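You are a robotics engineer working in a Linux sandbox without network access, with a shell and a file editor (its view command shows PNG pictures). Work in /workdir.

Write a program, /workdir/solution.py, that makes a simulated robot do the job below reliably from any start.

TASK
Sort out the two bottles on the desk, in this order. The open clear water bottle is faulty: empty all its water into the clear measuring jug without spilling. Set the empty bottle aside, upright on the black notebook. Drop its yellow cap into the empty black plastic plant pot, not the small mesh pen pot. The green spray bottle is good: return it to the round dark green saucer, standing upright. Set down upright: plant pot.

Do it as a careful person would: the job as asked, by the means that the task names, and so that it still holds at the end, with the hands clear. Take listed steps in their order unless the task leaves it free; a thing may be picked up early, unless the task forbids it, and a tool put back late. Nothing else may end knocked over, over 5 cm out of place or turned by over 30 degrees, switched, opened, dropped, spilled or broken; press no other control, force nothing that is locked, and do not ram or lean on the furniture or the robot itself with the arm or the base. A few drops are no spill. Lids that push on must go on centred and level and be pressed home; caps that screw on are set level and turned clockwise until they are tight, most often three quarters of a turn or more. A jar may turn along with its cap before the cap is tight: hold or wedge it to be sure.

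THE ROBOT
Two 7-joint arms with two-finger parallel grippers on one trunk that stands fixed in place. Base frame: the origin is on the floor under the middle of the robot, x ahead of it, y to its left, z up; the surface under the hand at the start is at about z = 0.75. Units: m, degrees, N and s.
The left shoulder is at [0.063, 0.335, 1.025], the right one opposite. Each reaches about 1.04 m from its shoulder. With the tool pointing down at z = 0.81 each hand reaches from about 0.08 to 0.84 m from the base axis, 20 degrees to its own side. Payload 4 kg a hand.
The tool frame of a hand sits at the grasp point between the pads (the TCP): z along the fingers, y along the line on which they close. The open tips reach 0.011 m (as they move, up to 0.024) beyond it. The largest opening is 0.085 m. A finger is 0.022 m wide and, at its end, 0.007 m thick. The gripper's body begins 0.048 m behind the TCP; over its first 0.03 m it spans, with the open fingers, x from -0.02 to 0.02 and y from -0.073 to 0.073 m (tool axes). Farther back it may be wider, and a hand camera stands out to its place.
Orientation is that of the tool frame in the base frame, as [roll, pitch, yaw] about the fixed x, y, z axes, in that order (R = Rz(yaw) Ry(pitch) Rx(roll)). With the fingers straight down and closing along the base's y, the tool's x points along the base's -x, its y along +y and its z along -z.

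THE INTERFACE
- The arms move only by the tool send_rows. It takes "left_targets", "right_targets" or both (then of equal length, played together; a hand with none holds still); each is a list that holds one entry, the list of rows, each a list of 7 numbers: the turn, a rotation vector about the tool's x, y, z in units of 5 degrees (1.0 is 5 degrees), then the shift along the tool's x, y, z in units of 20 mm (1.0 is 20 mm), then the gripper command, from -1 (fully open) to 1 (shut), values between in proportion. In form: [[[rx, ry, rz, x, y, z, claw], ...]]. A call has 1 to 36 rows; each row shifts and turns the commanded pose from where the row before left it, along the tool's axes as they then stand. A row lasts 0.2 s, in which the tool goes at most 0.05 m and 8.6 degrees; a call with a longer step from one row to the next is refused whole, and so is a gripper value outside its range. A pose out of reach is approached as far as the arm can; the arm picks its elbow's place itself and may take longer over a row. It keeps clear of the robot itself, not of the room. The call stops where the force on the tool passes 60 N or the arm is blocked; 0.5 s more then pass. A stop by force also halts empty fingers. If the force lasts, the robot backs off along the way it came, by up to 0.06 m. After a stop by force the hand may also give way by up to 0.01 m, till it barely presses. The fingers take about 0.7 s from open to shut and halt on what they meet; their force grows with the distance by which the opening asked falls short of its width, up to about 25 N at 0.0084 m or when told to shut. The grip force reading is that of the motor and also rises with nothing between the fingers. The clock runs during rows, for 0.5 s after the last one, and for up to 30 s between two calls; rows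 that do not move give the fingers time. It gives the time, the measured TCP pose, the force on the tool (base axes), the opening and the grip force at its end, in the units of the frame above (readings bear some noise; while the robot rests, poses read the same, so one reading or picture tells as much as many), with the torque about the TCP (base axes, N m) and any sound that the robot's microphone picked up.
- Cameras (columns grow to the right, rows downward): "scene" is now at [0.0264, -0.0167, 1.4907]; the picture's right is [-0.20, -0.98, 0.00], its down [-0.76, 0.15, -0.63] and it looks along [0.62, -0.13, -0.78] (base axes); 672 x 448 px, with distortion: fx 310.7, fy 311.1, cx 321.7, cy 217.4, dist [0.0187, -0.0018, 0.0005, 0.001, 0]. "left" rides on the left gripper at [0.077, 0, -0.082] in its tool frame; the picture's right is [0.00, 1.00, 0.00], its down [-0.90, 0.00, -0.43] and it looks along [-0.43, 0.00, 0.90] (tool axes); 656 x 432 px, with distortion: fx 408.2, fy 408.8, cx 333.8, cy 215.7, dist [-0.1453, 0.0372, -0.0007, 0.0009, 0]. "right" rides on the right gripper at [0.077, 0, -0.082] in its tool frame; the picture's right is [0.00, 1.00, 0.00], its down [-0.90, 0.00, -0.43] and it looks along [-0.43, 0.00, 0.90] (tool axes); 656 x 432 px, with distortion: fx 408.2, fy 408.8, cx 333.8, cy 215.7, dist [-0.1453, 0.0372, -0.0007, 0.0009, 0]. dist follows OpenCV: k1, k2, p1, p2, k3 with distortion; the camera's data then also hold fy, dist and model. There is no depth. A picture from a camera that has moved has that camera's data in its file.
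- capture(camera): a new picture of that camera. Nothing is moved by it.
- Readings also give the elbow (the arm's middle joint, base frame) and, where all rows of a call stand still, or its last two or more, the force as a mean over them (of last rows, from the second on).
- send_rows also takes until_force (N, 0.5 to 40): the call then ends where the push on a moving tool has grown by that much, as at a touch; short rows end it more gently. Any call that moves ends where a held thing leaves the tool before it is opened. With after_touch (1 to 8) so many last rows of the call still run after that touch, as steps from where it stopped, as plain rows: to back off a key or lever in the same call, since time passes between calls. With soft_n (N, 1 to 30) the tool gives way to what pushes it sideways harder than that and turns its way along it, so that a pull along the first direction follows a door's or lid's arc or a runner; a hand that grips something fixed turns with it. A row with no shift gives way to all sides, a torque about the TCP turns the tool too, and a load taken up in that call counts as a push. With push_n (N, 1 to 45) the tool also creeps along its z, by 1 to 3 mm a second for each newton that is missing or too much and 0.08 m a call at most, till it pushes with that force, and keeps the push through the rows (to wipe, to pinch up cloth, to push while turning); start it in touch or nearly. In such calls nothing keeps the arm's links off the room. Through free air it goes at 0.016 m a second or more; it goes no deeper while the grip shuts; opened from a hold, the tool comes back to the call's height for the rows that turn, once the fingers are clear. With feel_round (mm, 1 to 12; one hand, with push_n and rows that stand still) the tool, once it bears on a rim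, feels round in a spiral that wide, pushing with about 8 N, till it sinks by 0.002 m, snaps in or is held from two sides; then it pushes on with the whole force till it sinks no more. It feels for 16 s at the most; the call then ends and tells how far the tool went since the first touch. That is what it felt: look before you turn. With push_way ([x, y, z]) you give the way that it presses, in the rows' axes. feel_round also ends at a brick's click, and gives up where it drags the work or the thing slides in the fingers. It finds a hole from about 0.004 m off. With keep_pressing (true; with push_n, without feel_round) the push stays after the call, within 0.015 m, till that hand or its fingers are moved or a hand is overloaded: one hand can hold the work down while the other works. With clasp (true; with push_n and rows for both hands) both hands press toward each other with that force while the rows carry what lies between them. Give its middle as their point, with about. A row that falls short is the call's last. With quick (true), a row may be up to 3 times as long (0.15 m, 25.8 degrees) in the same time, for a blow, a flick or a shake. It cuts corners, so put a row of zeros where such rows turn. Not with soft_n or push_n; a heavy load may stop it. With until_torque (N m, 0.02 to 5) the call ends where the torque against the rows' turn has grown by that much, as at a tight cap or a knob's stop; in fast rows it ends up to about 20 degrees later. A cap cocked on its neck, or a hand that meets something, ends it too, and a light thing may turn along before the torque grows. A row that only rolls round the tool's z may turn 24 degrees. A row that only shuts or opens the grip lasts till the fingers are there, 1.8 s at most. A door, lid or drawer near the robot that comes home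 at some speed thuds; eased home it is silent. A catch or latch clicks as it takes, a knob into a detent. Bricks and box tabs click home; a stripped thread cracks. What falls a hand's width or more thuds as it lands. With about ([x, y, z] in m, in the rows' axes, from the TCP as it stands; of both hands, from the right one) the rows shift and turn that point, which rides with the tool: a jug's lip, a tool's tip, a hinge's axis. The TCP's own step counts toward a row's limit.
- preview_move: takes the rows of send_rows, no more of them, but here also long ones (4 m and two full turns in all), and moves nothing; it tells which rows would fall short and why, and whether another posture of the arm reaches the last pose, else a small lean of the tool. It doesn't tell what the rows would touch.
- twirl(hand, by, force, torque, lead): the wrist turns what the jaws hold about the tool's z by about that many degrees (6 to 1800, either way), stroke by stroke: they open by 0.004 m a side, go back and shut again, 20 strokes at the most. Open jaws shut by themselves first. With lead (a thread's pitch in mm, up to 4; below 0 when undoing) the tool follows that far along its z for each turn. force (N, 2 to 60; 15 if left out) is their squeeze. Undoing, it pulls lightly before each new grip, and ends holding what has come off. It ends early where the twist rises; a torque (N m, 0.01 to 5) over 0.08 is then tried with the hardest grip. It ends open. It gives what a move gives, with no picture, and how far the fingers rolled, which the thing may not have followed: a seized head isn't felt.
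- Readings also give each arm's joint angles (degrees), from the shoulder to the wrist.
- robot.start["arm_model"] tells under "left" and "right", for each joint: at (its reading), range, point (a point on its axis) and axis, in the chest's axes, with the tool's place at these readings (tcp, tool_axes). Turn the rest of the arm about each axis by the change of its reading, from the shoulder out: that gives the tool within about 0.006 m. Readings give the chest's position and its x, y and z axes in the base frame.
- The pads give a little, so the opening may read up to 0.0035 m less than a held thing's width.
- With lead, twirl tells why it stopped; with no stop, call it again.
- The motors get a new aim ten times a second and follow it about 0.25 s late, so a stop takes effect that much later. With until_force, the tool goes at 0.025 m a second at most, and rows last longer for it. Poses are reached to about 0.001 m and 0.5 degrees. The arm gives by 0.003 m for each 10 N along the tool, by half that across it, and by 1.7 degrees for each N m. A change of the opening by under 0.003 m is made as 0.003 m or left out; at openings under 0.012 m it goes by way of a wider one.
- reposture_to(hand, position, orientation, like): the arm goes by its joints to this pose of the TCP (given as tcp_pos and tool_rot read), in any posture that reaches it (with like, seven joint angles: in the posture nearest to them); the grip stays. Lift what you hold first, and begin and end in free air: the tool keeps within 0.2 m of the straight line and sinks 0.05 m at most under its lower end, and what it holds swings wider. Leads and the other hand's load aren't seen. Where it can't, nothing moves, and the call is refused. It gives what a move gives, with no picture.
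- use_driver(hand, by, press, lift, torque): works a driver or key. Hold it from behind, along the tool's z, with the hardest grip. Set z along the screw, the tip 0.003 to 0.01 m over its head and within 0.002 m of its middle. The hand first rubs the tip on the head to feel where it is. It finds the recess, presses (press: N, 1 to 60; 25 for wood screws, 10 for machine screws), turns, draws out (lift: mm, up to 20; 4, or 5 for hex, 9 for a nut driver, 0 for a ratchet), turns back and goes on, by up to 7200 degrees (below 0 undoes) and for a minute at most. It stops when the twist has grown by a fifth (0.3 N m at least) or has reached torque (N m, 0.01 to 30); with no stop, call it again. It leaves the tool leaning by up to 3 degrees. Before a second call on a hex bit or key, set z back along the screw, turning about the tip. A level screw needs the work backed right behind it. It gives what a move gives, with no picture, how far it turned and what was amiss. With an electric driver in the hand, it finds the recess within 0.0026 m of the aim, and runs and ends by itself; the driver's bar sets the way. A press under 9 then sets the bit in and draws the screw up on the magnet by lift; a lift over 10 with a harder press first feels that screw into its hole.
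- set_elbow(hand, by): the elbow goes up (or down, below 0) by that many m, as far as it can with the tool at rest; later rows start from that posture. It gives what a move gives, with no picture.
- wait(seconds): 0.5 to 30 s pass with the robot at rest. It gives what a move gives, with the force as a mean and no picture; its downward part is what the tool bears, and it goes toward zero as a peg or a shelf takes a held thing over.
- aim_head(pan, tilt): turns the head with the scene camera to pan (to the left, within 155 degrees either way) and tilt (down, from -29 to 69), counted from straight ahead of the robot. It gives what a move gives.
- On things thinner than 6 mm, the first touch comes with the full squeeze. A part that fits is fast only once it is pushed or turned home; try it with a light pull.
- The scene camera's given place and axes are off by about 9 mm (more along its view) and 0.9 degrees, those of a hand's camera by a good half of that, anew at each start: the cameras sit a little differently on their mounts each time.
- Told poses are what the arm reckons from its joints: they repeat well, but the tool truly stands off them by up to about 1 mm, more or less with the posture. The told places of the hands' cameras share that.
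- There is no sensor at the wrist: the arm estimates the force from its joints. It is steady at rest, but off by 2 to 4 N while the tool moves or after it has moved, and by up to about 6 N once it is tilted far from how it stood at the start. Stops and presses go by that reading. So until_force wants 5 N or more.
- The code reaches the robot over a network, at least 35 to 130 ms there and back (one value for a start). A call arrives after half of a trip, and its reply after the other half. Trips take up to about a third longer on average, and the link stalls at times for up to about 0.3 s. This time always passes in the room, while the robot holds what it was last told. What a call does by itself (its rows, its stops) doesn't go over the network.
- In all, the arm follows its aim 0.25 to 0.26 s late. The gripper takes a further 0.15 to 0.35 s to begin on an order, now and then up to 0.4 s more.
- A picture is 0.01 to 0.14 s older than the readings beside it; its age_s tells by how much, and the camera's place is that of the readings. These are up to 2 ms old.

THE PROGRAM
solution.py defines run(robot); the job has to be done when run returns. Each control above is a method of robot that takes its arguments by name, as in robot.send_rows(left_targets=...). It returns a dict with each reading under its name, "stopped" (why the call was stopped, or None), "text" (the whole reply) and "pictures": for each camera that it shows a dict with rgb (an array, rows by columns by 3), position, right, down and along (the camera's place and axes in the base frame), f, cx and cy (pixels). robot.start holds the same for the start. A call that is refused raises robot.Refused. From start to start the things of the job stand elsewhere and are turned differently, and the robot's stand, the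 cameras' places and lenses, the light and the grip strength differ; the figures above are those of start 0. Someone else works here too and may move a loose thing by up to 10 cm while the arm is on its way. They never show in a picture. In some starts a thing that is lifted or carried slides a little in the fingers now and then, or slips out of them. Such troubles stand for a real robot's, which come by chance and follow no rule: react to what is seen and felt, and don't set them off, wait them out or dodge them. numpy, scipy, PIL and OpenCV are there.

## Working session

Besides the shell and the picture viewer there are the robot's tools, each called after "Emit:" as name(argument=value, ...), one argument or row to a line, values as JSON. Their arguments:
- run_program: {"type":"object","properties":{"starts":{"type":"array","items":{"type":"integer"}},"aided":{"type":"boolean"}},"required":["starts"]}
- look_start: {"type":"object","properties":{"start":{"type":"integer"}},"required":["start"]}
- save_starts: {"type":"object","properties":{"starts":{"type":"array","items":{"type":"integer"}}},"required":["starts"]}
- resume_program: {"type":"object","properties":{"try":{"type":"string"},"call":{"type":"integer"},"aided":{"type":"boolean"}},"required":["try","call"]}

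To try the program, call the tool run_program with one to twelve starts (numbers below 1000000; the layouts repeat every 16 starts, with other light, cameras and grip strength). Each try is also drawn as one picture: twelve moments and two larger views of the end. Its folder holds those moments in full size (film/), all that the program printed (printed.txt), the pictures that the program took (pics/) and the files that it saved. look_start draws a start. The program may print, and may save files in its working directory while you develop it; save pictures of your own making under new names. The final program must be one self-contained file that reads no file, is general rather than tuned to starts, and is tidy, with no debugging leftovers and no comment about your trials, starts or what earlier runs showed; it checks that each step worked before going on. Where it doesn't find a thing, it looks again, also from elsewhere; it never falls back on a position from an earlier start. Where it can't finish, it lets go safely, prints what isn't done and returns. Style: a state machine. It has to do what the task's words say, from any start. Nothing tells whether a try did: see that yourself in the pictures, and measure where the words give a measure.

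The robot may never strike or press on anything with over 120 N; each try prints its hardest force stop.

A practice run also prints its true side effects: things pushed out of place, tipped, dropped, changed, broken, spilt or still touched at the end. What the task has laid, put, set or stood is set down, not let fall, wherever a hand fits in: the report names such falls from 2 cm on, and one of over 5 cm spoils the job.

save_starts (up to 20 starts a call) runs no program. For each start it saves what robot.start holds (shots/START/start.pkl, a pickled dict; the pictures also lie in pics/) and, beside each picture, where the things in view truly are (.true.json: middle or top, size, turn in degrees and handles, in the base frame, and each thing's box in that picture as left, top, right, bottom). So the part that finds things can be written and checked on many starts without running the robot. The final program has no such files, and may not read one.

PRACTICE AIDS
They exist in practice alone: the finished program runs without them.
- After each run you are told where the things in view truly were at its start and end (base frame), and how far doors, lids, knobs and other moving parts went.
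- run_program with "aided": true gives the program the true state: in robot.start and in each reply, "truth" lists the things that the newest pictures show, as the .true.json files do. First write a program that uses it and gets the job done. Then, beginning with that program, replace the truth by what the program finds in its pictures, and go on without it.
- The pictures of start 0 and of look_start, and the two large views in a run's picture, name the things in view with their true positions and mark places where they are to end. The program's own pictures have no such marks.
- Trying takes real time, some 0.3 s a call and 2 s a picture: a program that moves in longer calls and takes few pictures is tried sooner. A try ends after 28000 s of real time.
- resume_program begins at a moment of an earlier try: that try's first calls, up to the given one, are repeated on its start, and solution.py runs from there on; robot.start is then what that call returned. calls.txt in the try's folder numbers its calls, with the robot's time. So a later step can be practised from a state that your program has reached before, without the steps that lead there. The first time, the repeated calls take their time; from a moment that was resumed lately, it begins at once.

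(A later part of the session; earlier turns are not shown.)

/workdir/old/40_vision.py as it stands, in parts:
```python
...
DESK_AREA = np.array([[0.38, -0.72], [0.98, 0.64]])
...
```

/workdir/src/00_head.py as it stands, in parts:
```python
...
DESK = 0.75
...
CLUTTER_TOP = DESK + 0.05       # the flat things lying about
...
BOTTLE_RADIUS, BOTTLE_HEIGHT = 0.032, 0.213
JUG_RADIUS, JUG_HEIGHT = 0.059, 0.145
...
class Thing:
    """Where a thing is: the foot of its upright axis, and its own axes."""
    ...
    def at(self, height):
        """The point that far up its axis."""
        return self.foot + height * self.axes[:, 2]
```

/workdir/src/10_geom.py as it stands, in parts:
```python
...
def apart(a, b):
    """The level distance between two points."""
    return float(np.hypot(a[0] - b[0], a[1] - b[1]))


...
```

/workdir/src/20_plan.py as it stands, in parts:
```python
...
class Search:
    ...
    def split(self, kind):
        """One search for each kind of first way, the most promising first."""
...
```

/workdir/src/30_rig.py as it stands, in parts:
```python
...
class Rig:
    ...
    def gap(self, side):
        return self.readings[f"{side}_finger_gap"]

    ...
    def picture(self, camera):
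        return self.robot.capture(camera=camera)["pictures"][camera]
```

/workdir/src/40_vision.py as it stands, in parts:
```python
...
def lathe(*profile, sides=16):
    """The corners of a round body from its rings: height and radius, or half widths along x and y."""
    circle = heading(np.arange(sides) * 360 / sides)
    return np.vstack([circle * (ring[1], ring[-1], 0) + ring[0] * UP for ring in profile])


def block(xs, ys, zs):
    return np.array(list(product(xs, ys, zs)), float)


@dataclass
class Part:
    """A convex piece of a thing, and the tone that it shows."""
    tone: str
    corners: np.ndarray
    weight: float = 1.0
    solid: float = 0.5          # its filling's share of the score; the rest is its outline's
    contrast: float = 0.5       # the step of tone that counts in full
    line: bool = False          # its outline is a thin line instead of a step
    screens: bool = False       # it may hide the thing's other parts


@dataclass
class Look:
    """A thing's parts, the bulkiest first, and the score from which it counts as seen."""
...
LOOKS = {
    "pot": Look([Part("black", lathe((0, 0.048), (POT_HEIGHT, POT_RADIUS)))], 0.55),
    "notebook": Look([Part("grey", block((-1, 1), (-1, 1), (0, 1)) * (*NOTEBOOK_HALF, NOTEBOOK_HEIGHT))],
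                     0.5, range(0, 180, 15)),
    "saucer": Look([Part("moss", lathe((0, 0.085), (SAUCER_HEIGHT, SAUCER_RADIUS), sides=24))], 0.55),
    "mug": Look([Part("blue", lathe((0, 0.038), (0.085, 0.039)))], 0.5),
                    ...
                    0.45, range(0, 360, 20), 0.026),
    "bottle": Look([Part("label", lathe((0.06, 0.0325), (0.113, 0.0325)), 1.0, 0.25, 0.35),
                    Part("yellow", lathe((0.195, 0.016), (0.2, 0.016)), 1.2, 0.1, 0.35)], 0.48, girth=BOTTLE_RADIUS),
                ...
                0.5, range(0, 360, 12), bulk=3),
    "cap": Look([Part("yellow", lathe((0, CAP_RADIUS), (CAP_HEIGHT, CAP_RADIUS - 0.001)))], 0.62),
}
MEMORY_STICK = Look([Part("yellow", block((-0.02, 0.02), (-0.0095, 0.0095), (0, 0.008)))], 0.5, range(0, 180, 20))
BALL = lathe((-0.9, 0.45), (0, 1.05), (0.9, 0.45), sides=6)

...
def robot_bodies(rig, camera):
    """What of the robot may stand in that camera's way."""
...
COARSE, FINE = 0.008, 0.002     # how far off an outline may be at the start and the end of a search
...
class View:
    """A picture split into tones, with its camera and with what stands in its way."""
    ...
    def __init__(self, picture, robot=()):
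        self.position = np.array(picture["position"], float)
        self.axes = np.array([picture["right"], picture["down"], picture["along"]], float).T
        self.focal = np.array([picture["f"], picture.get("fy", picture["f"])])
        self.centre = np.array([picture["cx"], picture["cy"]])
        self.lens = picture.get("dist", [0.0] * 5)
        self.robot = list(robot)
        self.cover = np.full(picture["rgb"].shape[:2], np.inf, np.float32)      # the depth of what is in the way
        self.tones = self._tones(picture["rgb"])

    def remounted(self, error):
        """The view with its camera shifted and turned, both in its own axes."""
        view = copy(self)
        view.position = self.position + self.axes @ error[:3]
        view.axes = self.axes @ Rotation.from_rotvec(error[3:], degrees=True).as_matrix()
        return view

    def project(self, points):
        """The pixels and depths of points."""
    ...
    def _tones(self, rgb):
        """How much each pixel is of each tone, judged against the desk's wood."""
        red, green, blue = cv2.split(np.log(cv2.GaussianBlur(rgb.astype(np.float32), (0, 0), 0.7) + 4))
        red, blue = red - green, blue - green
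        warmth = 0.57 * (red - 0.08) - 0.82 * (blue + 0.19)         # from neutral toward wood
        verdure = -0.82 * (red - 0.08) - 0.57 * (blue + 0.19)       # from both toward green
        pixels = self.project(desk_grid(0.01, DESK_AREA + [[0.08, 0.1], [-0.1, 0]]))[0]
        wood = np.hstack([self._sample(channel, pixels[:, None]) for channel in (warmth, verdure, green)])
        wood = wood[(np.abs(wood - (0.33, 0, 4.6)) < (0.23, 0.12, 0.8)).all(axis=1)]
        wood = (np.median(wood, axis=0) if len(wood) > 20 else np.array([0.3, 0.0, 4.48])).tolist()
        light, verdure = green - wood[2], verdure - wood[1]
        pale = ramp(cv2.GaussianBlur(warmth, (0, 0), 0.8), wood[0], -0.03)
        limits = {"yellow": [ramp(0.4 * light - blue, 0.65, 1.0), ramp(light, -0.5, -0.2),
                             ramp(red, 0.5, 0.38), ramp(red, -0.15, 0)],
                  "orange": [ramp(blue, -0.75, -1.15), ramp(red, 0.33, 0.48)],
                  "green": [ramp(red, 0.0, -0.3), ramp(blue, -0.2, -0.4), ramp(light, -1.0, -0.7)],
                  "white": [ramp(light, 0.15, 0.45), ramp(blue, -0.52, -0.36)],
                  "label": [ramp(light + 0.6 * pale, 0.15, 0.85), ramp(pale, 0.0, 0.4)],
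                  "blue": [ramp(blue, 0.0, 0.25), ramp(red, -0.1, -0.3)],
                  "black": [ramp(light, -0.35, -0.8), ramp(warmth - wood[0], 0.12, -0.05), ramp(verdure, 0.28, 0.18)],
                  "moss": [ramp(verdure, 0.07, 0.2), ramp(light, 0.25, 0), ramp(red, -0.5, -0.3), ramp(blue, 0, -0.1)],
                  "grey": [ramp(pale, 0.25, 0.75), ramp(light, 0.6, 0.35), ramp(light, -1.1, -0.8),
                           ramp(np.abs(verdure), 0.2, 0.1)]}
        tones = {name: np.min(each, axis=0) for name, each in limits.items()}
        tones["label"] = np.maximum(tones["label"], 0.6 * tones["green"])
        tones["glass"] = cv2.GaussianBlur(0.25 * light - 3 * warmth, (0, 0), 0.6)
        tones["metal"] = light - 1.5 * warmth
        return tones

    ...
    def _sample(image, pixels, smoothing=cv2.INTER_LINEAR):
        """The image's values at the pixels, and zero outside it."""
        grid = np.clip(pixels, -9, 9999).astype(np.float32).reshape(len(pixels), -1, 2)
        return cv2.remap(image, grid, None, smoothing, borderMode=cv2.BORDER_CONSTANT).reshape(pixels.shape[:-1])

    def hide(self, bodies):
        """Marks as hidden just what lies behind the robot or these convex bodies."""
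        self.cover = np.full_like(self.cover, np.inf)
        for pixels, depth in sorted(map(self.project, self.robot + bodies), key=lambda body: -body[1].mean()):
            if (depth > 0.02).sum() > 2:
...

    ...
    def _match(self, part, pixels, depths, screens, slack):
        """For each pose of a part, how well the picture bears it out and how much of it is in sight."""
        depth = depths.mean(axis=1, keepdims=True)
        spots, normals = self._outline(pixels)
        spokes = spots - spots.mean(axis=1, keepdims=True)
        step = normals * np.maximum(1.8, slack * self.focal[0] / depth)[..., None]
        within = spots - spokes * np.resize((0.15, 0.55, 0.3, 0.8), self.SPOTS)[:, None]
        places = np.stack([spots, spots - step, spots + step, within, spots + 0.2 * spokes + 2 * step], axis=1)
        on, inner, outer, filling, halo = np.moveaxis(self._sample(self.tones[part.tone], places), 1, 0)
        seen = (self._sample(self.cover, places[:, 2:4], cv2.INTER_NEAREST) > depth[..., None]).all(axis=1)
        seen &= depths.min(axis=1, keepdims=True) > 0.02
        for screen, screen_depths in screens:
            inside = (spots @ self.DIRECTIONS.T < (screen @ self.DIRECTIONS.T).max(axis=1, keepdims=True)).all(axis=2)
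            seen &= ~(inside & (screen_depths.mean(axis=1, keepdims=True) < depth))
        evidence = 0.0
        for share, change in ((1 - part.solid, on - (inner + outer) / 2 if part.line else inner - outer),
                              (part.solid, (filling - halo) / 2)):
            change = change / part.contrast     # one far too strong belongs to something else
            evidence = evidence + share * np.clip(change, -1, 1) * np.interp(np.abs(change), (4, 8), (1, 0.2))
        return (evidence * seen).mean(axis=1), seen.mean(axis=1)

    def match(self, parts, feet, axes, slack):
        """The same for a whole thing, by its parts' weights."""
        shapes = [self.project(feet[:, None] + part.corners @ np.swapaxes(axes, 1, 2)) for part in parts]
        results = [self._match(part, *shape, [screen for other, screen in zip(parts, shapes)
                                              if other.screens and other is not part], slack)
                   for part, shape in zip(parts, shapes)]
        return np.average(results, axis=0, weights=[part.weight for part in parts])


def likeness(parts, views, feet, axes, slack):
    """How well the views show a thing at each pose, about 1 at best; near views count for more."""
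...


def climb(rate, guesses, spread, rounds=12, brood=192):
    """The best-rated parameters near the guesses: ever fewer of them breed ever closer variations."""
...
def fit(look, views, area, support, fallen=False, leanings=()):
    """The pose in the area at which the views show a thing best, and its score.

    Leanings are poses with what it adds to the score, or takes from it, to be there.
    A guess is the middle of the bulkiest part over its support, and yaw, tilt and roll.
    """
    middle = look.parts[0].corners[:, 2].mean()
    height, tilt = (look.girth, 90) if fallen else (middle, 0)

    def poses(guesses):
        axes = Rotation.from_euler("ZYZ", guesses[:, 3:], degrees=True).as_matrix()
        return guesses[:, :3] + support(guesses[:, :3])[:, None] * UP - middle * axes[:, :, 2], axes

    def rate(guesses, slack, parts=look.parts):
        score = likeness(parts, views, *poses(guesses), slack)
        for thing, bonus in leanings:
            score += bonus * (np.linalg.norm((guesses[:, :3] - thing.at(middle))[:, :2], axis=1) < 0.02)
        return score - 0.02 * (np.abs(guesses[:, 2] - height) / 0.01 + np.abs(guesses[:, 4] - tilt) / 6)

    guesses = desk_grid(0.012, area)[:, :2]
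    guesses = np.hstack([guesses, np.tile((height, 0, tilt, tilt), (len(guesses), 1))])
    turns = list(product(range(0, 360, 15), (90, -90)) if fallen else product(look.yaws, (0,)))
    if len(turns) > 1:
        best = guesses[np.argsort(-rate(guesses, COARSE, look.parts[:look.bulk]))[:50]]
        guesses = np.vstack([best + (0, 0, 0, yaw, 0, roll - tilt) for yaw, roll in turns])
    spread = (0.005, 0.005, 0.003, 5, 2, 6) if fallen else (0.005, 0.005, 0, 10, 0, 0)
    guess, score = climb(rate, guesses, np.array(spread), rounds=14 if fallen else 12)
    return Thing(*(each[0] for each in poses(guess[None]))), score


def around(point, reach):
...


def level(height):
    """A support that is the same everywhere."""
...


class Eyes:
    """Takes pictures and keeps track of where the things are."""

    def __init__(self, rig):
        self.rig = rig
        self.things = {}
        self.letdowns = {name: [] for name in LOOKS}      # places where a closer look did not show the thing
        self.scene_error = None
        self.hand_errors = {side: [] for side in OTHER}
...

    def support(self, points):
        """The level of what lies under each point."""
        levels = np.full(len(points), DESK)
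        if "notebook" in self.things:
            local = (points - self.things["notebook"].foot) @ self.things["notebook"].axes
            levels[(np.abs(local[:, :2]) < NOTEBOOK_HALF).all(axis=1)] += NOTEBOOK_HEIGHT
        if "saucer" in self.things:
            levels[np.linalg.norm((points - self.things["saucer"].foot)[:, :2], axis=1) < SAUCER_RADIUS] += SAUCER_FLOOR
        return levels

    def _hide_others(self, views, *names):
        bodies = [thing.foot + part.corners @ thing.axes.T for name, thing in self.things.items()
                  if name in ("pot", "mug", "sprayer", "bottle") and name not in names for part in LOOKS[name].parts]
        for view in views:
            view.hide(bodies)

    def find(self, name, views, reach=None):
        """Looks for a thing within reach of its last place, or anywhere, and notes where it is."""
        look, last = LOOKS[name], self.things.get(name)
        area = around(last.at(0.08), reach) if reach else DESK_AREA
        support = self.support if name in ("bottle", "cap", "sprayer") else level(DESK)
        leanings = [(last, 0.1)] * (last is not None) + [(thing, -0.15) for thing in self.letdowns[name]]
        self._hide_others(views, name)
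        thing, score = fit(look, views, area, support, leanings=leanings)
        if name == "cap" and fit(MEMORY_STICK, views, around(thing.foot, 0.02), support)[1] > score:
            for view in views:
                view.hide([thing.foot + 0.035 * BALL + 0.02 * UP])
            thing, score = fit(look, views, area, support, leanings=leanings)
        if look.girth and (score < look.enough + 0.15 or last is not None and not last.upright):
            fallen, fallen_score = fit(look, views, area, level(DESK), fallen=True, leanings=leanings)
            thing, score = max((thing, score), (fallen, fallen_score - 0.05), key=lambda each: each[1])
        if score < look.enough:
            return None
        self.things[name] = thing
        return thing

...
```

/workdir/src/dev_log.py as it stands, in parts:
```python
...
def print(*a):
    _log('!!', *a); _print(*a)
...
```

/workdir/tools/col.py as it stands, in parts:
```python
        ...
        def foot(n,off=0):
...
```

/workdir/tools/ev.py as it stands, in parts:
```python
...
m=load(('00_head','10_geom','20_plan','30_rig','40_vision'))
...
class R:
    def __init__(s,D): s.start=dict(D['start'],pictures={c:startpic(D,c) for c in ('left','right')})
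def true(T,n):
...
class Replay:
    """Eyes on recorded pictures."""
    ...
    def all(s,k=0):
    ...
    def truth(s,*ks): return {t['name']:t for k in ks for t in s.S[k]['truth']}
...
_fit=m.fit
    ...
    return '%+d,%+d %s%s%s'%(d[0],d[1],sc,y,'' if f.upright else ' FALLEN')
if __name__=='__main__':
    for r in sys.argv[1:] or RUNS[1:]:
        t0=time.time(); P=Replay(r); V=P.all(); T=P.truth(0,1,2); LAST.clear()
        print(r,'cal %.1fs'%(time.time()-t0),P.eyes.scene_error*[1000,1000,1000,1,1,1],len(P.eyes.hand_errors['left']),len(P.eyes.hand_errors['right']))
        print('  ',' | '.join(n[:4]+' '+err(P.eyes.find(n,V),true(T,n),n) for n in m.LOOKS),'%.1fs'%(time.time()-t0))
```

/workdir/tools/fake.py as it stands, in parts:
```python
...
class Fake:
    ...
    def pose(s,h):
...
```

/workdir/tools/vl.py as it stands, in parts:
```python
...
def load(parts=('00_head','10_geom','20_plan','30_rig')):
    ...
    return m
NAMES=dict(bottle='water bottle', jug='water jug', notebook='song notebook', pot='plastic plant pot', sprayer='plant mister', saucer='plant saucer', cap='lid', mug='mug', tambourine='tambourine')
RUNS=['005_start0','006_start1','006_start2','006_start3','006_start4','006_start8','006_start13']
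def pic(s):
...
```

View /workdir/view/a.jpg

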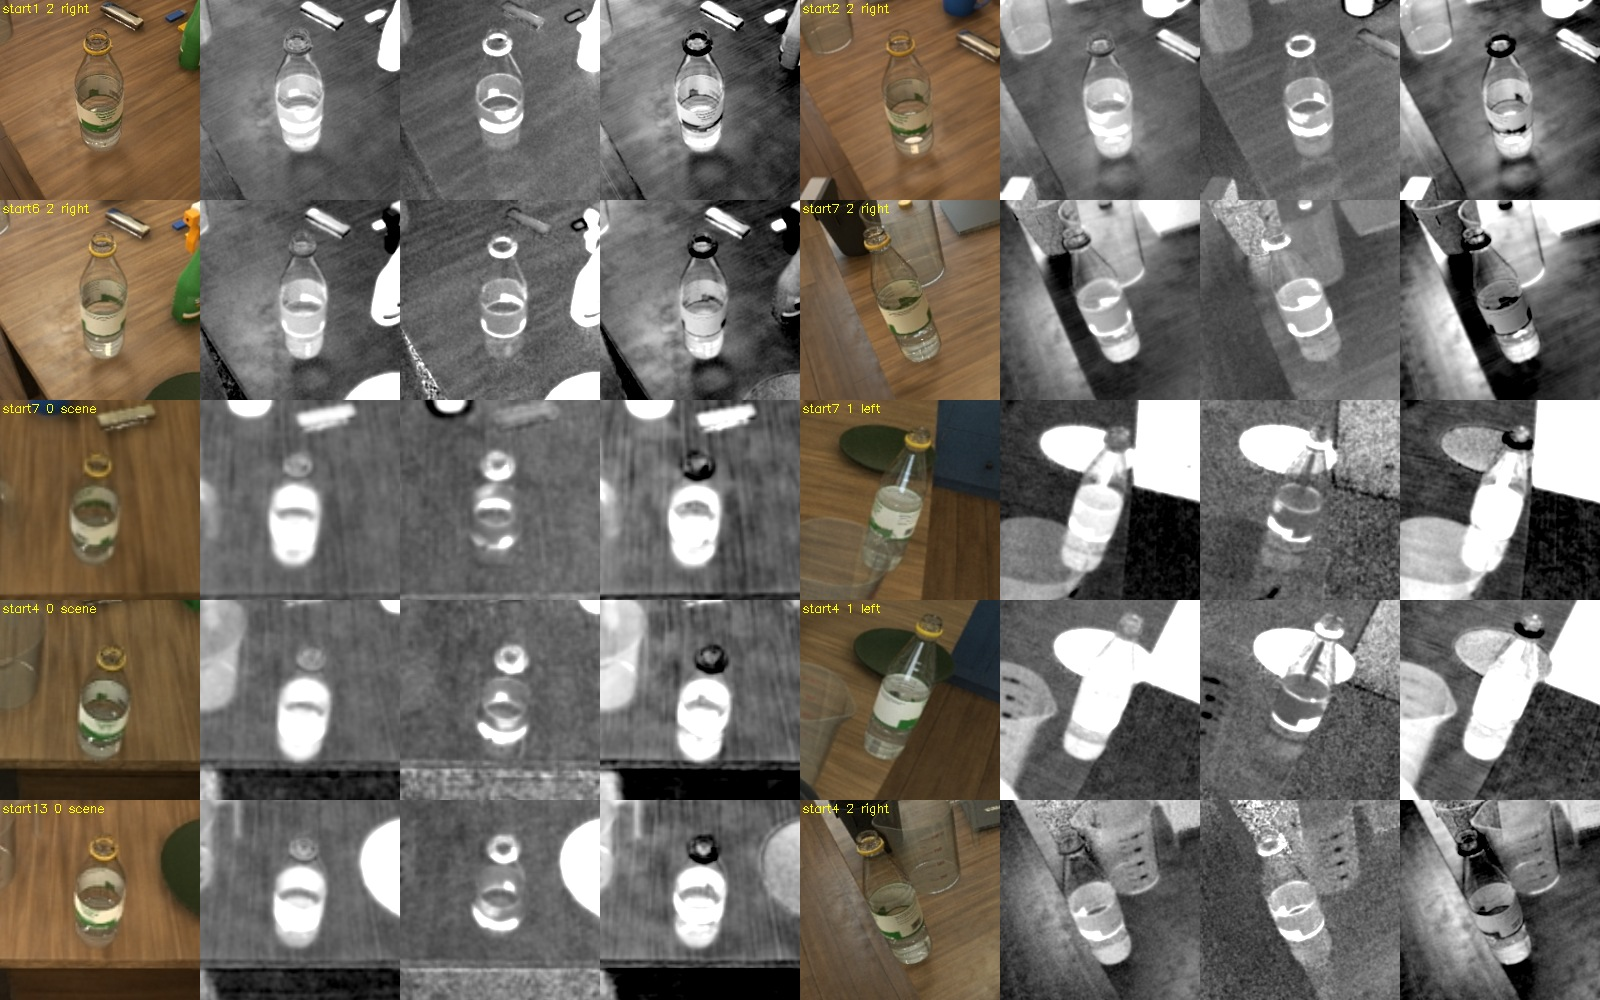

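View /workdir/view/b.jpg

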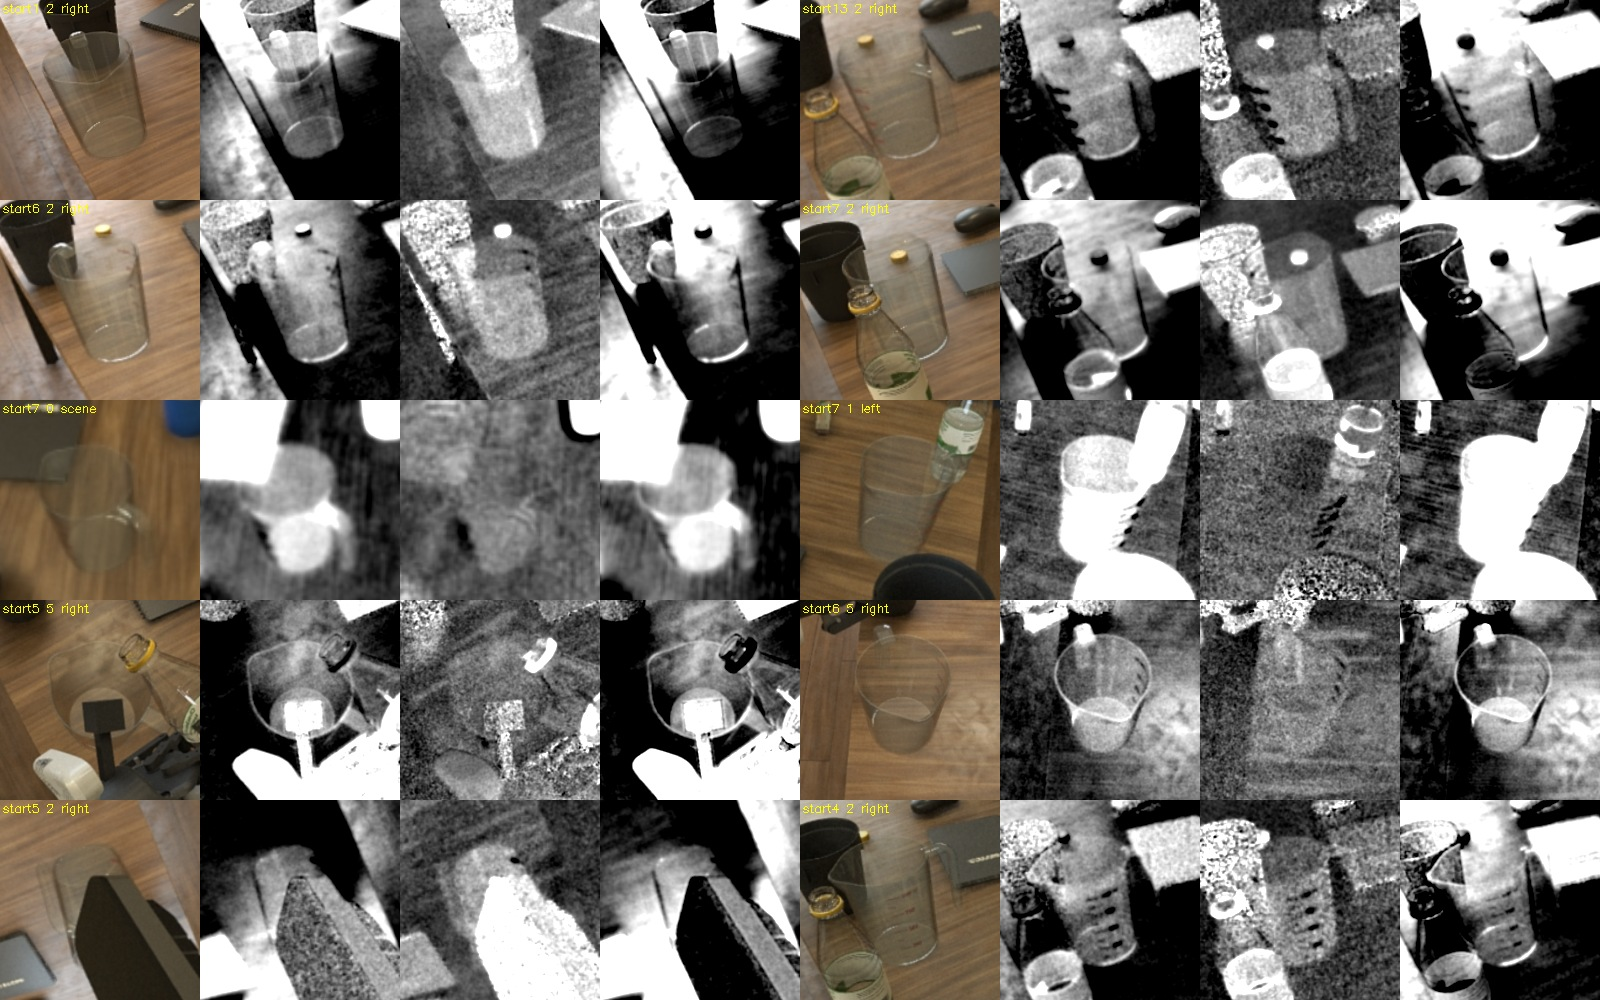

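```bash
cd /workdir && python3 - <<'E'
p='src/40_vision.py'; s=open(p).read()
old=s[s.index('class Eyes:'):s.index('    def support(self, points):')]
new='''CAMERAS = ("scene", "left", "right")
MOUNT_ERRORS = np.array([[0.007] * 3 + [0.7] * 3, [0.004] * 3 + [0.4] * 3, [0.004] * 3 + [0.4] * 3])


class Eyes:
    """Takes pictures and keeps track of where the things are."""

    def __init__(self, rig):
        self.rig = rig
        self.things = {}
        self.mounts = None          # how each camera truly sits
        self.first_views = [self._as_told(camera, rig.robot.start["pictures"][camera]) for camera in CAMERAS]

    def _as_told(self, camera, picture):
        view = View(picture, robot_bodies(self.rig, camera))
        return camera, view, [] if camera == "scene" else self._pads(view, self.rig.pose(camera), self.rig.gap(camera))

    @staticmethod
    def _pads(view, pose, gap):
        """Where the light edges of a hand's open pads are, and where its own camera shows them."""
        position, axes = pose
        edge = block((0.011,), (gap / 2 + 0.0003, gap / 2 + 0.006), (-0.0265, 0.011))
        parts = [Part("metal", edge * (1, sign, 1), solid=0, contrast=0.4) for sign in (1, -1)]

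        def rate(shifts, slack):
            return likeness(parts, [view], position + shifts, np.tile(axes, (len(shifts), 1, 1)), slack / 5)

        shift, score = climb(rate, np.random.default_rng(0).normal(0, 0.0045, (1500, 3)), np.full(3, 0.0012), rounds=14)
        points = [position + axes @ part.corners.mean(axis=0) for part in parts]
        return [(point, view.project(point + shift)[0]) for point in points if score > 0.7]

    def _gauge(self, told):
        """Measures how the cameras sit, by the pads and by plain things that several pictures show."""
        sightings = [(camera, view, -1, *pad) for camera, view, pads in told for pad in pads]
        landmarks = [LOOKS[name] for name in ("pot", "notebook", "saucer", "mug", "tambourine", "sprayer")]
        for number, look in enumerate(landmarks):
            rough, middle = fit(look, [told[0][1]], DESK_AREA, level(DESK))[0], look.parts[0].corners[:, 2].mean()
            for camera, view, _ in told:
                thing, score = fit(look, [view], around(rough.foot, 0.04), level(DESK))
                if score > 0.7 and view.match(look.parts, thing.foot[None], thing.axes[None], FINE)[1, 0] > 0.75:
                    sightings.append((camera, view, number, rough.at(middle), view.project(thing.at(middle))[0]))

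        def mounts(unknowns):
            return dict(zip(CAMERAS, unknowns[:18].reshape(3, 6) * MOUNT_ERRORS))

        def misfit(unknowns):
            errors, shifts = mounts(unknowns), np.pad(0.05 * unknowns[18:].reshape(-1, 2), (0, 1))
            misses = [(view.remounted(errors[camera]).project(point + shifts[number])[0] - pixel) / 1.2
                      for camera, view, number, point, pixel in sightings]
            return np.concatenate([unknowns, *misses])

        self.mounts = mounts(least_squares(misfit, np.zeros(18 + 2 * len(landmarks)), loss="soft_l1").x)

    def view(self, camera):
        return View(self.rig.picture(camera), robot_bodies(self.rig, camera)).remounted(self.mounts[camera])

    def all_views(self):
        """A view from each camera; the first time, the cameras are gauged as well."""
        if self.mounts:
            return [self.view(camera) for camera in CAMERAS]
        told = [self._as_told(camera, self.rig.picture(camera)) for camera in CAMERAS]
        self._gauge(told + self.first_views)
        return [view.remounted(self.mounts[camera]) for camera, view, _ in told]

'''
s=s.replace(old,new)
s=s.replace('''        self.cover = np.full(picture["rgb"].shape[:2], np.inf, np.float32)      # the depth of what is in the way
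        self.tones = self._tones(picture["rgb"])
''','''        self.cover = np.empty(picture["rgb"].shape[:2], np.float32)     # the depth of what is in the way
        self.hide([])
        self.tones = self._tones(picture["rgb"])
''')
s=s.replace('''        view = View(picture, robot_bodies(self.rig, camera))
        return camera, view, [] if camera == "scene" else self._pads(view, self.rig.pose(camera), self.rig.gap(camera))
''','''        pads = [] if camera == "scene" else self._pads(View(picture), self.rig.pose(camera), self.rig.gap(camera))
        return camera, View(picture, robot_bodies(self.rig, camera)), pads
''')
s=s.replace('''        leanings = [(last, 0.1)] * (last is not None) + [(thing, -0.15) for thing in self.letdowns[name]]
''','''        leanings = [(last, 0.1)] * (last is not None)
''')
open(p,'w').write(s)
p='tools/ev.py'; s=open(p).read()
s=s.replace("for c in ('left','right')})","for c in ('scene','left','right')})")
s=s.replace("P.eyes.scene_error*[1000,1000,1000,1,1,1],len(P.eyes.hand_errors['left']),len(P.eyes.hand_errors['right'])","*[(e*[1000,1000,1000,1,1,1]).round(1) for e in P.eyes.mounts.values()]")
open(p,'w').write(s)
p='tools/vl.py'; s=open(p).read()
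s=s.replace("'006_start13']","'006_start13','007_start5','007_start6','007_start7']")
open(p,'w').write(s)
E
python3 tools/ev.py
```

```text
006_start1 cal 7.4s [-1.  -3.6  1.4  0.6 -0.3 -0. ] [-1.8 -2.8 -1.2 -0.1 -0.1 -0. ] [ 1.4  5.2 -4.4  0.1 -0.1  0.2]
   pot +0,+0 0.97 | note +4,+3 0.78 y-1 | sauc -2,+2 1.06 | mug ? 0.74 | tamb ? 1.05 | spra -2,+0 0.78 y+5 | bott +0,+0 0.72 | jug +0,+3 0.73 | cap -1,-3 0.96/1.12/0.79 17.2s
006_start2 cal 7.5s [-1.2 -2.7  4.3  0.8 -0.6 -0.4] [-1.4 -2.5 -4.8 -0.1  0.  -0. ] [-4.5 -0.3  2.2  0.2 -0.6  0.2]
   pot +0,+1 0.95 | note -1,-4 1.03 y+0 | sauc +2,+4 0.92 | mug ? 0.70 | tamb ? 0.94 | spra -2,+2 0.80 y-2 | bott +1,+0 0.67 | jug +0,-1 0.79 | cap +0,-2 0.88/1.11/0.77 16.3s
006_start3 cal 7.2s [-1.6  2.  18.3 -0.8 -0.4  0. ] [ 0.4 -0.6  5.7 -0.4  0.2 -0. ] [ 1.7 -0.1  1.1 -0.1  0.2  0. ]
   pot +0,+0 1.04 | note +2,+0 0.95 y+0 | sauc -1,+0 1.16 | mug ? 0.74 | tamb ? 1.04 | spra -1,+0 0.81 y+3 | bott +1,+1 0.80 | jug +0,+0 0.73 | cap +0,-2 1.07/0.75 15.9s
006_start4 cal 8.4s [-0.3 -3.5  6.9  0.2 -0.4 -0.9] [-2.2  3.1  8.1 -0.1 -0.   0. ] [ 5.  -5.6  3.1 -0.   0.2 -0. ]
   pot +0,+0 0.93 | note -3,+3 1.04 y+0 | sauc +1,+0 1.10 | mug ? 0.79 | tamb ? 1.04 | spra +0,+3 0.77 y+1 | bott +0,+0 0.63/0.56 | jug +2,+1 0.69 | cap -2,+0 1.08/0.69 18.3s
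006_start8 cal 7.4s [-2.5  1.3 -1.8 -0.3 -0.7  0.3] [-0.9 -1.2  1.8  0.4  0.1 -0. ] [ 0.   4.3 10.7  0.1  0.  -0. ]
   pot +0,+0 0.94 | note +2,-2 0.99 y+0 | sauc -3,+7 1.05 | mug ? 0.79 | tamb ? 1.01 | spra -3,-2 0.78 y+11 | bott +1,+0 0.75 | jug -1,+2 0.65 | cap +0,-1 1.13/0.73 16.0s
006_start13 cal 7.3s [ 1.2  3.4 18.6 -0.7  0.2 -0.3] [ 5.8 -4.8 -1.5 -0.1  0.6 -0.1] [ 3.9  0.6  2.5 -0.3  0.3 -0.1]
   pot +0,+0 1.10 | note +1,+0 1.00 y+0 | sauc -1,-1 1.15 | mug ? 0.77 | tamb ? 0.98 | spra -5,+0 0.81 y-4 | bott +0,-2 0.67 | jug +0,+0 0.76 | cap +2,-2 0.92/0.57 16.4s
007_start5 cal 7.9s [ 0.8  1.  -8.7 -0.3  0.4 -0.8] [ 0.   0.4  1.2 -0.5  0.8 -0.1] [-4.  -1.9 13.2  0.4  0.3 -0.1]
   pot +0,+1 1.09 | note +2,+0 1.04 y+0 | sauc -1,+0 1.05 | mug ? 0.74 | tamb ? 1.09 | spra -1,-1 0.85 y+0 | bott +0,-2 0.69 | jug +1,+0 0.85 | cap +0,-1 1.00/0.58 16.2s
007_start6 cal 7.5s [ 3.7 -1.1  5.2  0.3  0.6  0.3] [-4.5 -1.   3.8 -0.4 -0.1  0.1] [-4.6 -4.8 -6.6 -0.4 -0.  -0.1]
   pot +1,-1 0.96 | note +3,-2 1.08 y+0 | sauc -4,+3 1.06 | mug ? 0.78 | tamb ? 1.11 | spra -5,+0 0.74 y+0 | bott -1,+0 0.65 | jug -1,+2 0.80 | cap +1,-2 1.00/1.12/0.78 16.9s
007_start7 cal 7.5s [ 1.6 -4.5  1.5  0.7  0.4  0.3] [-0.8  2.3 -0.4  0.5  0.3 -0.1] [ 1.9 -1.9 -2.8 -0.1 -0.3  0. ]
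   pot +0,+1 1.03 | note +0,-1 1.00 y+0 | sauc +0,+1 1.13 | mug ? 0.76 | tamb ? 1.06 | spra -5,+1 0.78 y+0 | bott +0,+2 0.67 | jug +0,+2 0.55 | cap +1,-1 0.92/0.53 15.8s
```

```bash
cd /workdir && python3 - <<'E'
p='src/40_vision.py'; s=open(p).read()
s=s.replace('''        tones["label"] = np.maximum(tones["label"], 0.6 * tones["green"])
''','''        tones["label"] = np.maximum(tones["label"], 0.6 * tones["green"])
        tones["cool"] = -red
        tones["verdure"] = cv2.GaussianBlur(verdure, (0, 0), 0.7)
''')
s=s.replace('''        on, inner, outer, filling, halo = np.moveaxis(self._sample(self.tones[part.tone], places), 1, 0)
''','')
old=s[s.index('        evidence = 0.0\n'):s.index('    def match(self')]
new='''        evidence = []
        for tone, contrast in part.tones.items():
            on, inner, outer, filling, halo = np.moveaxis(self._sample(self.tones[tone], places), 1, 0) / contrast
            changes = np.array([on - (inner + outer) / 2 if part.line else inner - outer, (filling - halo) / 2])
            changes = np.clip(changes, -1, 1) * np.interp(np.abs(changes), (4, 8), (1, 0.2))    # too strong to be its own
            evidence.append((1 - part.solid, part.solid) @ (changes * seen).mean(axis=2))
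        return np.max(evidence, axis=0), seen.mean(axis=1)

'''
s=s.replace(old,new)
old=s[s.index('@dataclass\nclass Part'):s.index('@dataclass\nclass Look')]
new='''@dataclass
class Part:
    """A convex piece of a thing, and the tones in one of which it stands out, each with a telling contrast."""
    tones: dict
    corners: np.ndarray
    weight: float = 1.0
    solid: float = 0.5          # its filling's share of the score; the rest is its outline's
    line: bool = False          # its outline is a thin line instead of a step
    screens: bool = False       # it may hide the thing's other parts


'''
s=s.replace(old,new)
import re
for t in ('black','grey','moss','blue','white','green','orange'):
    s=s.replace('Part("%s", '%t,'Part({"%s": 0.5}, '%t)
s=s.replace('Part("yellow", lathe((0, CAP','Part({"yellow": 0.5}, lathe((0, CAP').replace('Part("yellow", block','Part({"yellow": 0.5}, block')
s=s.replace('Part("metal", edge * (1, sign, 1), solid=0, contrast=0.4)','Part({"metal": 0.4}, edge * (1, sign, 1), solid=0)')
old=s[s.index('    "bottle": Look('):s.index('    "cap": Look(')]
new='''    "bottle": Look([Part({"label": 0.35}, lathe((0.06, 0.0325), (0.113, 0.0325)), 1.0, 0.25),
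                    Part({"yellow": 0.35}, lathe((0.195, 0.016), (0.2, 0.016)), 1.2, 0.1)], 0.48, girth=BOTTLE_RADIUS),
    "jug": Look([Part({"glass": 0.14}, lathe((0, 0.049), (JUG_HEIGHT, JUG_RADIUS), sides=24), 0.7, 0),
                 Part({"glass": 0.16}, lathe((0.003, 0.049), sides=24), 1.0, 0.1),
                 Part({"glass": 0.05}, lathe((JUG_HEIGHT, JUG_RADIUS), sides=24), 1.3, 0, line=True),
                 Part({"glass": 0.14}, np.vstack([block((0.089, 0.097), (-0.008, 0.008), (0.035,)),
                                          block((0.094, 0.102), (-0.008, 0.008), (0.118,))]), 0.7, 0.3),
                 Part({"glass": 0.14}, block((0.06, 0.096), (-0.008, 0.008), (0.124, 0.133)), 0.4, 0.3)],
                0.5, range(0, 360, 12), bulk=3),
'''
s=s.replace(old,new)
open(p,'w').write(s)
E
cat > tools/tune.py <<'E'
"""true against best false scores. tune.py NAME 'look expr' ... ; env RUNS"""
import sys; sys.path.insert(0,'tools')
from ev import *
from ev import _fit
def cached(r):
    P=Replay(r); f=P.D['dir']+'/mounts.pkl'
    if not os.path.exists(f):
        P.all(); V=[P.view(k) for k in range(3)]
        th={n:P.eyes.find(n,V) for n in ('pot','notebook','saucer','mug','tambourine','sprayer')}
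        pickle.dump((P.eyes.mounts,{n:(t.foot,t.axes) for n,t in th.items() if t}),open(f,'wb'))
    P.eyes.mounts,th=pickle.load(open(f,'rb')); P.eyes.things.update({n:m.Thing(*t) for n,t in th.items()})
    return P
def scores(P,n,L,V,T,fallen=False):
    P.eyes._hide_others(V,n)
    f,s=_fit(L,V,m.around(T.foot,0.007),m.level(T.foot[2])) if T else (None,0)
    if T:
        for v in V:
            c=v.cover.copy(); v.hide([T.foot+p.corners@T.axes.T for p in m.LOOKS[n].parts[:1]]+[T.foot+m.lathe((0,.035),(.22,.03))]*(n=='bottle')); v.cover=np.minimum(c,np.where(np.isfinite(v.cover),0.01,np.inf)).astype(np.float32)
    g,z=_fit(L,V,m.DESK_AREA,m.level(.75))
    zf=_fit(L,V,m.DESK_AREA,m.level(.75),fallen=True)[1] if fallen else 0
    return s,z,zf,(1000*np.linalg.norm(f.foot-T.foot) if T else 0),g
if __name__=='__main__':
    n=sys.argv[1]; runs=os.environ.get('RUNS','').split() or RUNS[1:]
    data=[]
    for r in runs:
        P=cached(r); T=P.truth(0,1,2)
        for o in ('bottle','jug'): P.eyes.things[o]=true(T,o)
        data.append((P,[P.view(k) for k in range(3)],true(T,n)))
    for ex in sys.argv[2:]:
        L=eval(ex,m.__dict__); print(ex[:200])
        R=np.array([[scores(P,n,L,W,T,n=='bottle' and len(W)==3)[:4] for W in (V,V[:1],V[1:2],V[2:])] for P,V,T in data])
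        for j,w in enumerate(('all','scene','left','right')):
            print('  %5s true'%w,(100*R[:,j,0]).round().astype(int),'false',(100*R[:,j,1]).round().astype(int),*(['fallen',(100*R[:,j,2]).round().astype(int),'err',R[:,j,3].round().astype(int)] if j==0 else []))
E
time python3 tools/tune.py bottle 'LOOKS["bottle"]' \
'Look([Part({"cool":.12},lathe((0.06, 0.0325), (0.113, 0.0325)),1,.3),Part({"verdure":.05},lathe((0.06, 0.0325), (0.113, 0.0325)),.7,.1),Part({"verdure":.12},lathe((0.195, 0.016), (0.2, 0.016)),.8,.2),Part({"yellow":.3},lathe((0.195, 0.016), (0.2, 0.016)),.5,.1)],.5,girth=.032,bulk=4)'
```

```text
LOOKS["bottle"]
    all true [72 68 80 63 75 67 69 65 67] false [50 66 60 55 55 50 39 43 56] fallen [39 55 56 56 54 45 44 51 56] err [1 2 2 1 1 3 2 1 2]
  scene true [74 70 67 60 86 69 77 76 64] false [68 67 63 62 64 59 57 47 72]
   left true [73 75 59 75 69 71 66 71 73] false [55 54 55 60 65 69 36 61 67]
  right true [57 52 70 49 58 54 51 43 42] false [43 41 50 40 47 40 37 41 39]
Look([Part({"cool":.12},lathe((0.06, 0.0325), (0.113, 0.0325)),1,.3),Part({"verdure":.05},lathe((0.06, 0.0325), (0.113, 0.0325)),.7,.1),Part({"verdure":.12},lathe((0.195, 0.016), (0.2, 0.016)),.8,.2),
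    all true [81 83 72 71 81 77 78 64 76] false [52 58 63 60 74 73 56 72 73] fallen [49 43 61 56 55 55 49 59 52] err [1 2 1 1 1 0 2 1 3]
  scene true [66 68 42 65 79 66 56 49 67] false [64 68 58 67 69 73 61 53 76]
   left true [49 63 43 55 45 62 53 37 63] false [59 54 54 54 61 65 41 63 62]
  right true [76 75 78 68 74 74 75 72 66] false [55 52 50 54 61 57 56 58 61]
real	2m52.854s
user	2m36.076s
sys	0m13.969s
```

```bash
cd /workdir && cat > tools/fp.py <<'E'
import sys; sys.path.insert(0,'tools')
from tune import *
n=sys.argv[1]; L=eval(sys.argv[2],m.__dict__)
for r in os.environ.get('RUNS','').split() or RUNS[1:]:
    P=cached(r); T=P.truth(0,1,2)
    for o in ('bottle','jug'): P.eyes.things[o]=true(T,o)
    V=[P.view(k) for k in range(3)]; t=true(T,n)
    s,z,_,_,g=scores(P,n,L,V,t)
    near=min(P.eyes.things,key=lambda k:m.apart(P.eyes.things[k].foot,g.foot))
    fm=lambda g:' | '.join(' '.join('%3d/%d'%(100*e/max(w,.01),9.9*w) for e,w in [v.match([p],g.foot[None],g.axes[None],m.FINE)[:,0] for p in L.parts]) for v in V)
    print(r,'false %.2f'%z,g.foot[:2].round(2),near,'%.2f'%m.apart(P.eyes.things[near].foot,g.foot),fm(g))
    P.eyes._hide_others(V,n); f,s=_fit(L,V,m.around(t.foot,0.007),m.level(.75)) if 0 else m.fit(L,V,m.around(t.foot,0.007),m.level(.75))
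    print('           true %.2f'%s,' '*22,fm(f))
E
python3 tools/fp.py bottle 'Look([Part({"cool":.12},lathe((0.06, 0.0325), (0.113, 0.0325)),1,.3),Part({"verdure":.05},lathe((0.06, 0.0325), (0.113, 0.0325)),.7,.1),Part({"verdure":.12},lathe((0.195, 0.016), (0.2, 0.016)),.8,.2),Part({"yellow":.3},lathe((0.195, 0.016), (0.2, 0.016)),.5,.1)],.5,girth=.032,bulk=4)'
```

```text
006_start1 false 0.52 [ 0.8  -0.23] sprayer 0.01  84/9  54/9   0/0   0/0 |  83/6  38/6   0/0   0/0 |  47/9  29/9   6/2  -6/2
           true 0.81                         88/9  30/9  60/9  52/9 |  79/9  15/9   0/0   0/0 |  69/9  74/9  85/9  75/9
006_start2 false 0.58 [ 0.72 -0.42] sprayer 0.00  72/9  15/9 -100/0 -50/0 |   0/0   0/0   0/0   0/0 |  66/9  51/9   0/0   0/0
           true 0.83                         86/9  34/9  70/9  56/9 |  84/9  43/9   0/0   0/0 |  61/9  83/9  85/9  74/9
006_start3 false 0.63 [ 0.77 -0.29] sprayer 0.00  94/5  49/5 -100/0  -1/0 |  89/5  44/5   0/0   0/0 |  65/9  41/9   0/0   0/0
           true 0.72                         65/9  23/9  -9/9  64/9 |  54/9  37/9   0/0   0/0 |  79/9  74/9  80/9  66/9
006_start4 false 0.60 [ 0.75 -0.25] sprayer 0.01  71/9  35/9  45/0  90/0 |  65/6   5/6   0/0   0/0 |  71/9  39/9   0/0   0/0
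           true 0.71                         91/9  38/9  60/9  50/9 |  59/9  17/9  68/9  54/9 |  68/9  80/9  55/9  51/9
006_start8 false 0.74 [ 0.87 -0.34] sprayer 0.00  81/9  50/9   0/0   0/0 |  75/0  29/0   0/0   0/0 |  82/9  57/9   0/0   0/0
           true 0.81                         90/9  49/9  72/9  74/9 |  69/9   8/9   0/0   0/0 |  64/9  69/9  85/9  77/9
006_start13 false 0.73 [ 0.73 -0.34] sprayer 0.01  85/9  66/9 -21/0   0/0 |  80/3  32/3   0/0   0/0 |  79/9  51/9   0/0   0/0
           true 0.77                         87/9  38/9  56/9  40/9 |  72/9  30/9  69/9  60/9 |  77/9  89/9  64/9  46/9
007_start5 false 0.56 [ 0.67 -0.34] sprayer 0.00  83/8  44/8 -80/0  93/0 |   0/0   0/0   0/0   0/0 |  54/8  51/8   0/0   0/0
           true 0.78                         78/9  34/9  39/9  58/9 |  84/7  17/7   0/0   0/0 |  69/9  87/9  78/9  63/9
007_start6 false 0.72 [ 0.76 -0.29] sprayer 0.01  83/5  53/5  -3/1  -4/1 |  94/5  63/5   0/0   0/0 |  76/9  57/9   0/0   0/0
           true 0.64                         72/9  29/9  26/9  62/9 |  21/9 -39/9   0/0   0/0 |  62/9  83/9  78/9  63/9
007_start7 false 0.73 [ 0.8  -0.31] sprayer 0.01  87/9  42/9 -67/0 -11/0 |  77/4  44/4   0/0   0/0 |  81/9  57/9   0/0   0/0
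           true 0.76                         86/9  53/9  57/9  44/9 |  88/9  62/9  32/9  57/9 |  69/9  83/9  54/9  48/9
```

```bash
cd /workdir && python3 - <<'E'
p='src/40_vision.py'; s=open(p).read()
s=s.replace('''    Leanings are poses with what it adds to the score, or takes from it, to be there.
''','''    Leanings are discs (centre, radius) with what it adds to the score, or takes from it, to be there.
''')
s=s.replace('''        for thing, bonus in leanings:
            score += bonus * (np.linalg.norm((guesses[:, :3] - thing.at(middle))[:, :2], axis=1) < 0.02)
''','''        for centre, radius, bonus in leanings:
            score += bonus * (np.linalg.norm(guesses[:, :2] - centre[:2], axis=1) < radius)
''')
s=s.replace('''        leanings = [(last, 0.1)] * (last is not None)
''','''        leanings = self._taken_places(name) + ([(last.at(0.08), 0.02, 0.08)] if last else [])
''')
s=s.replace('''    def _hide_others(self''','''    def _taken_places(self, name):
        return [(thing.at(0.06), TAKEN_RADII[other], -0.5) for other, thing in self.things.items()
                if other in TAKEN_RADII and other != name and thing.foot[2] < CLUTTER_TOP]

    def _hide_others(self''')
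s=s.replace('''BALL = lathe''','''TAKEN_RADII = {"pot": 0.065, "mug": 0.055, "tambourine": 0.115, "sprayer": 0.04, "bottle": 0.045, "jug": 0.06}
BALL = lathe''')
open(p,'w').write(s)
p='tools/tune.py'; s=open(p).read()
s=s.replace("g,z=_fit(L,V,m.DESK_AREA,m.level(.75))","ln=P.eyes._taken_places(n); g,z=_fit(L,V,m.DESK_AREA,m.level(.75),leanings=ln)").replace("fallen=True)[1]","fallen=True,leanings=ln)[1]")
open(p,'w').write(s)
E
(python3 tools/tune.py bottle \
'Look([Part({"cool":.12},lathe((0.06, 0.0325), (0.113, 0.0325)),1,.3),Part({"verdure":.05},lathe((0.06, 0.0325), (0.113, 0.0325)),.5,.1),Part({"verdure":.12,"yellow":.3},lathe((0.195, 0.016), (0.2, 0.016)),1.5,.15)],.5,girth=.032,bulk=3)' \
'Look([Part({"cool":.1,"label":.35},lathe((0.06, 0.0325), (0.113, 0.0325)),1,.3),Part({"verdure":.035},lathe((0.06, 0.0325), (0.113, 0.0325)),.5,.0),Part({"verdure":.08,"yellow":.25},lathe((0.195, 0.016), (0.2, 0.016)),1.5,.1)],.5,girth=.032,bulk=3)' > /tmp/o1 &
python3 tools/tune.py jug 'LOOKS["jug"]' 'Look([Part({"glass": 0.14,"verdure":.02}, lathe((0, 0.049), (JUG_HEIGHT, JUG_RADIUS), sides=24), 1.0, 0.1),
                 Part({"glass": 0.16}, lathe((0.003, 0.049), sides=24), 0.8, 0.1),
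                 Part({"glass": 0.05}, lathe((JUG_HEIGHT, JUG_RADIUS), sides=24), 1.0, 0, line=True),
                 Part({"glass": 0.14,"verdure":.02}, np.vstack([block((0.089, 0.097), (-0.008, 0.008), (0.035,)), block((0.094, 0.102), (-0.008, 0.008), (0.118,))]), 0.7, 0.3),
                 Part({"glass": 0.14}, block((0.06, 0.096), (-0.008, 0.008), (0.124, 0.133)), 0.4, 0.3)], 0.5, range(0, 360, 12), bulk=3)' > /tmp/o2; wait); cat /tmp/o1 /tmp/o2
```

```text
Look([Part({"cool":.12},lathe((0.06, 0.0325), (0.113, 0.0325)),1,.3),Part({"verdure":.05},lathe((0.06, 0.0325), (0.113, 0.0325)),.5,.1),Part({"verdure":.12,"yellow":.3},lathe((0.195, 0.016), (0.2, 0.0
    all true [85 88 81 75 86 81 83 72 79] false [57 61 59 59 68 63 52 51 62] fallen [55 64 43 50 57 47 50 62 47] err [1 2 1 1 1 0 2 1 3]
  scene true [70 75 65 71 81 71 64 61 69] false [75 75 67 86 68 72 68 66 89]
   left true [50 62 42 61 46 66 53 35 70] false [58 53 48 53 58 63 38 61 60]
  right true [80 79 82 67 78 75 78 76 66] false [55 43 55 56 72 55 44 58 73]
Look([Part({"cool":.1,"label":.35},lathe((0.06, 0.0325), (0.113, 0.0325)),1,.3),Part({"verdure":.035},lathe((0.06, 0.0325), (0.113, 0.0325)),.5,.0),Part({"verdure":.08,"yellow":.25},lathe((0.195, 0.01
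    all true [91 95 88 82 93 91 91 87 85] false [64 70 64 68 70 66 57 40 68] fallen [61 72 49 48 68 48 52 57 49] err [1 2 1 2 1 1 3 1 3]
  scene true [80 84 67 84 89 83 71 70 79] false [73 73 64 81 71 75 69 62 90]
   left true [59 69 52 71 53 75 54 44 74] false [54 51 53 51 58 65 40 62 60]
  right true [85 85 86 72 84 81 87 85 71] false [58 43 55 58 68 56 47 62 58]
LOOKS["jug"]
    all true [73 79 73 69 65 76 85 80 55] false [35 40 38 36 45 38 42 32 40] fallen [0 0 0 0 0 0 0 0 0] err [4 2 0 3 3 1 1 2 3]
  scene true [87 77 80 77 83 80 86 82 62] false [44 43 45 45 50 48 40 46 47]
   left true [74 77 65 72 79 81 80 79 53] false [40 38 36 38 42 41 35 50 45]
  right true [37 58 62 47 50 36 49 46 32] false [40 51 45 50 37 42 33 38 58]
Look([Part({"glass": 0.14,"verdure":.02}, lathe((0, 0.049), (JUG_HEIGHT, JUG_RADIUS), sides=24), 1.0, 0.1),
                 Part({"glass": 0.16}, lathe((0.003, 0.049), sides=24), 0.8, 0.1),
         
    all true [83 80 80 74 74 84 87 83 61] false [35 39 31 39 40 39 47 34 40] fallen [0 0 0 0 0 0 0 0 0] err [4 2 1 3 2 1 1 2 3]
  scene true [86 75 82 76 83 78 85 81 61] false [45 42 43 45 52 42 42 44 48]
   left true [76 78 66 74 81 83 82 80 54] false [39 40 36 42 43 47 37 47 46]
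  right true [57 59 73 51 64 51 51 57 41] false [32 48 45 44 35 45 34 38 55]
```

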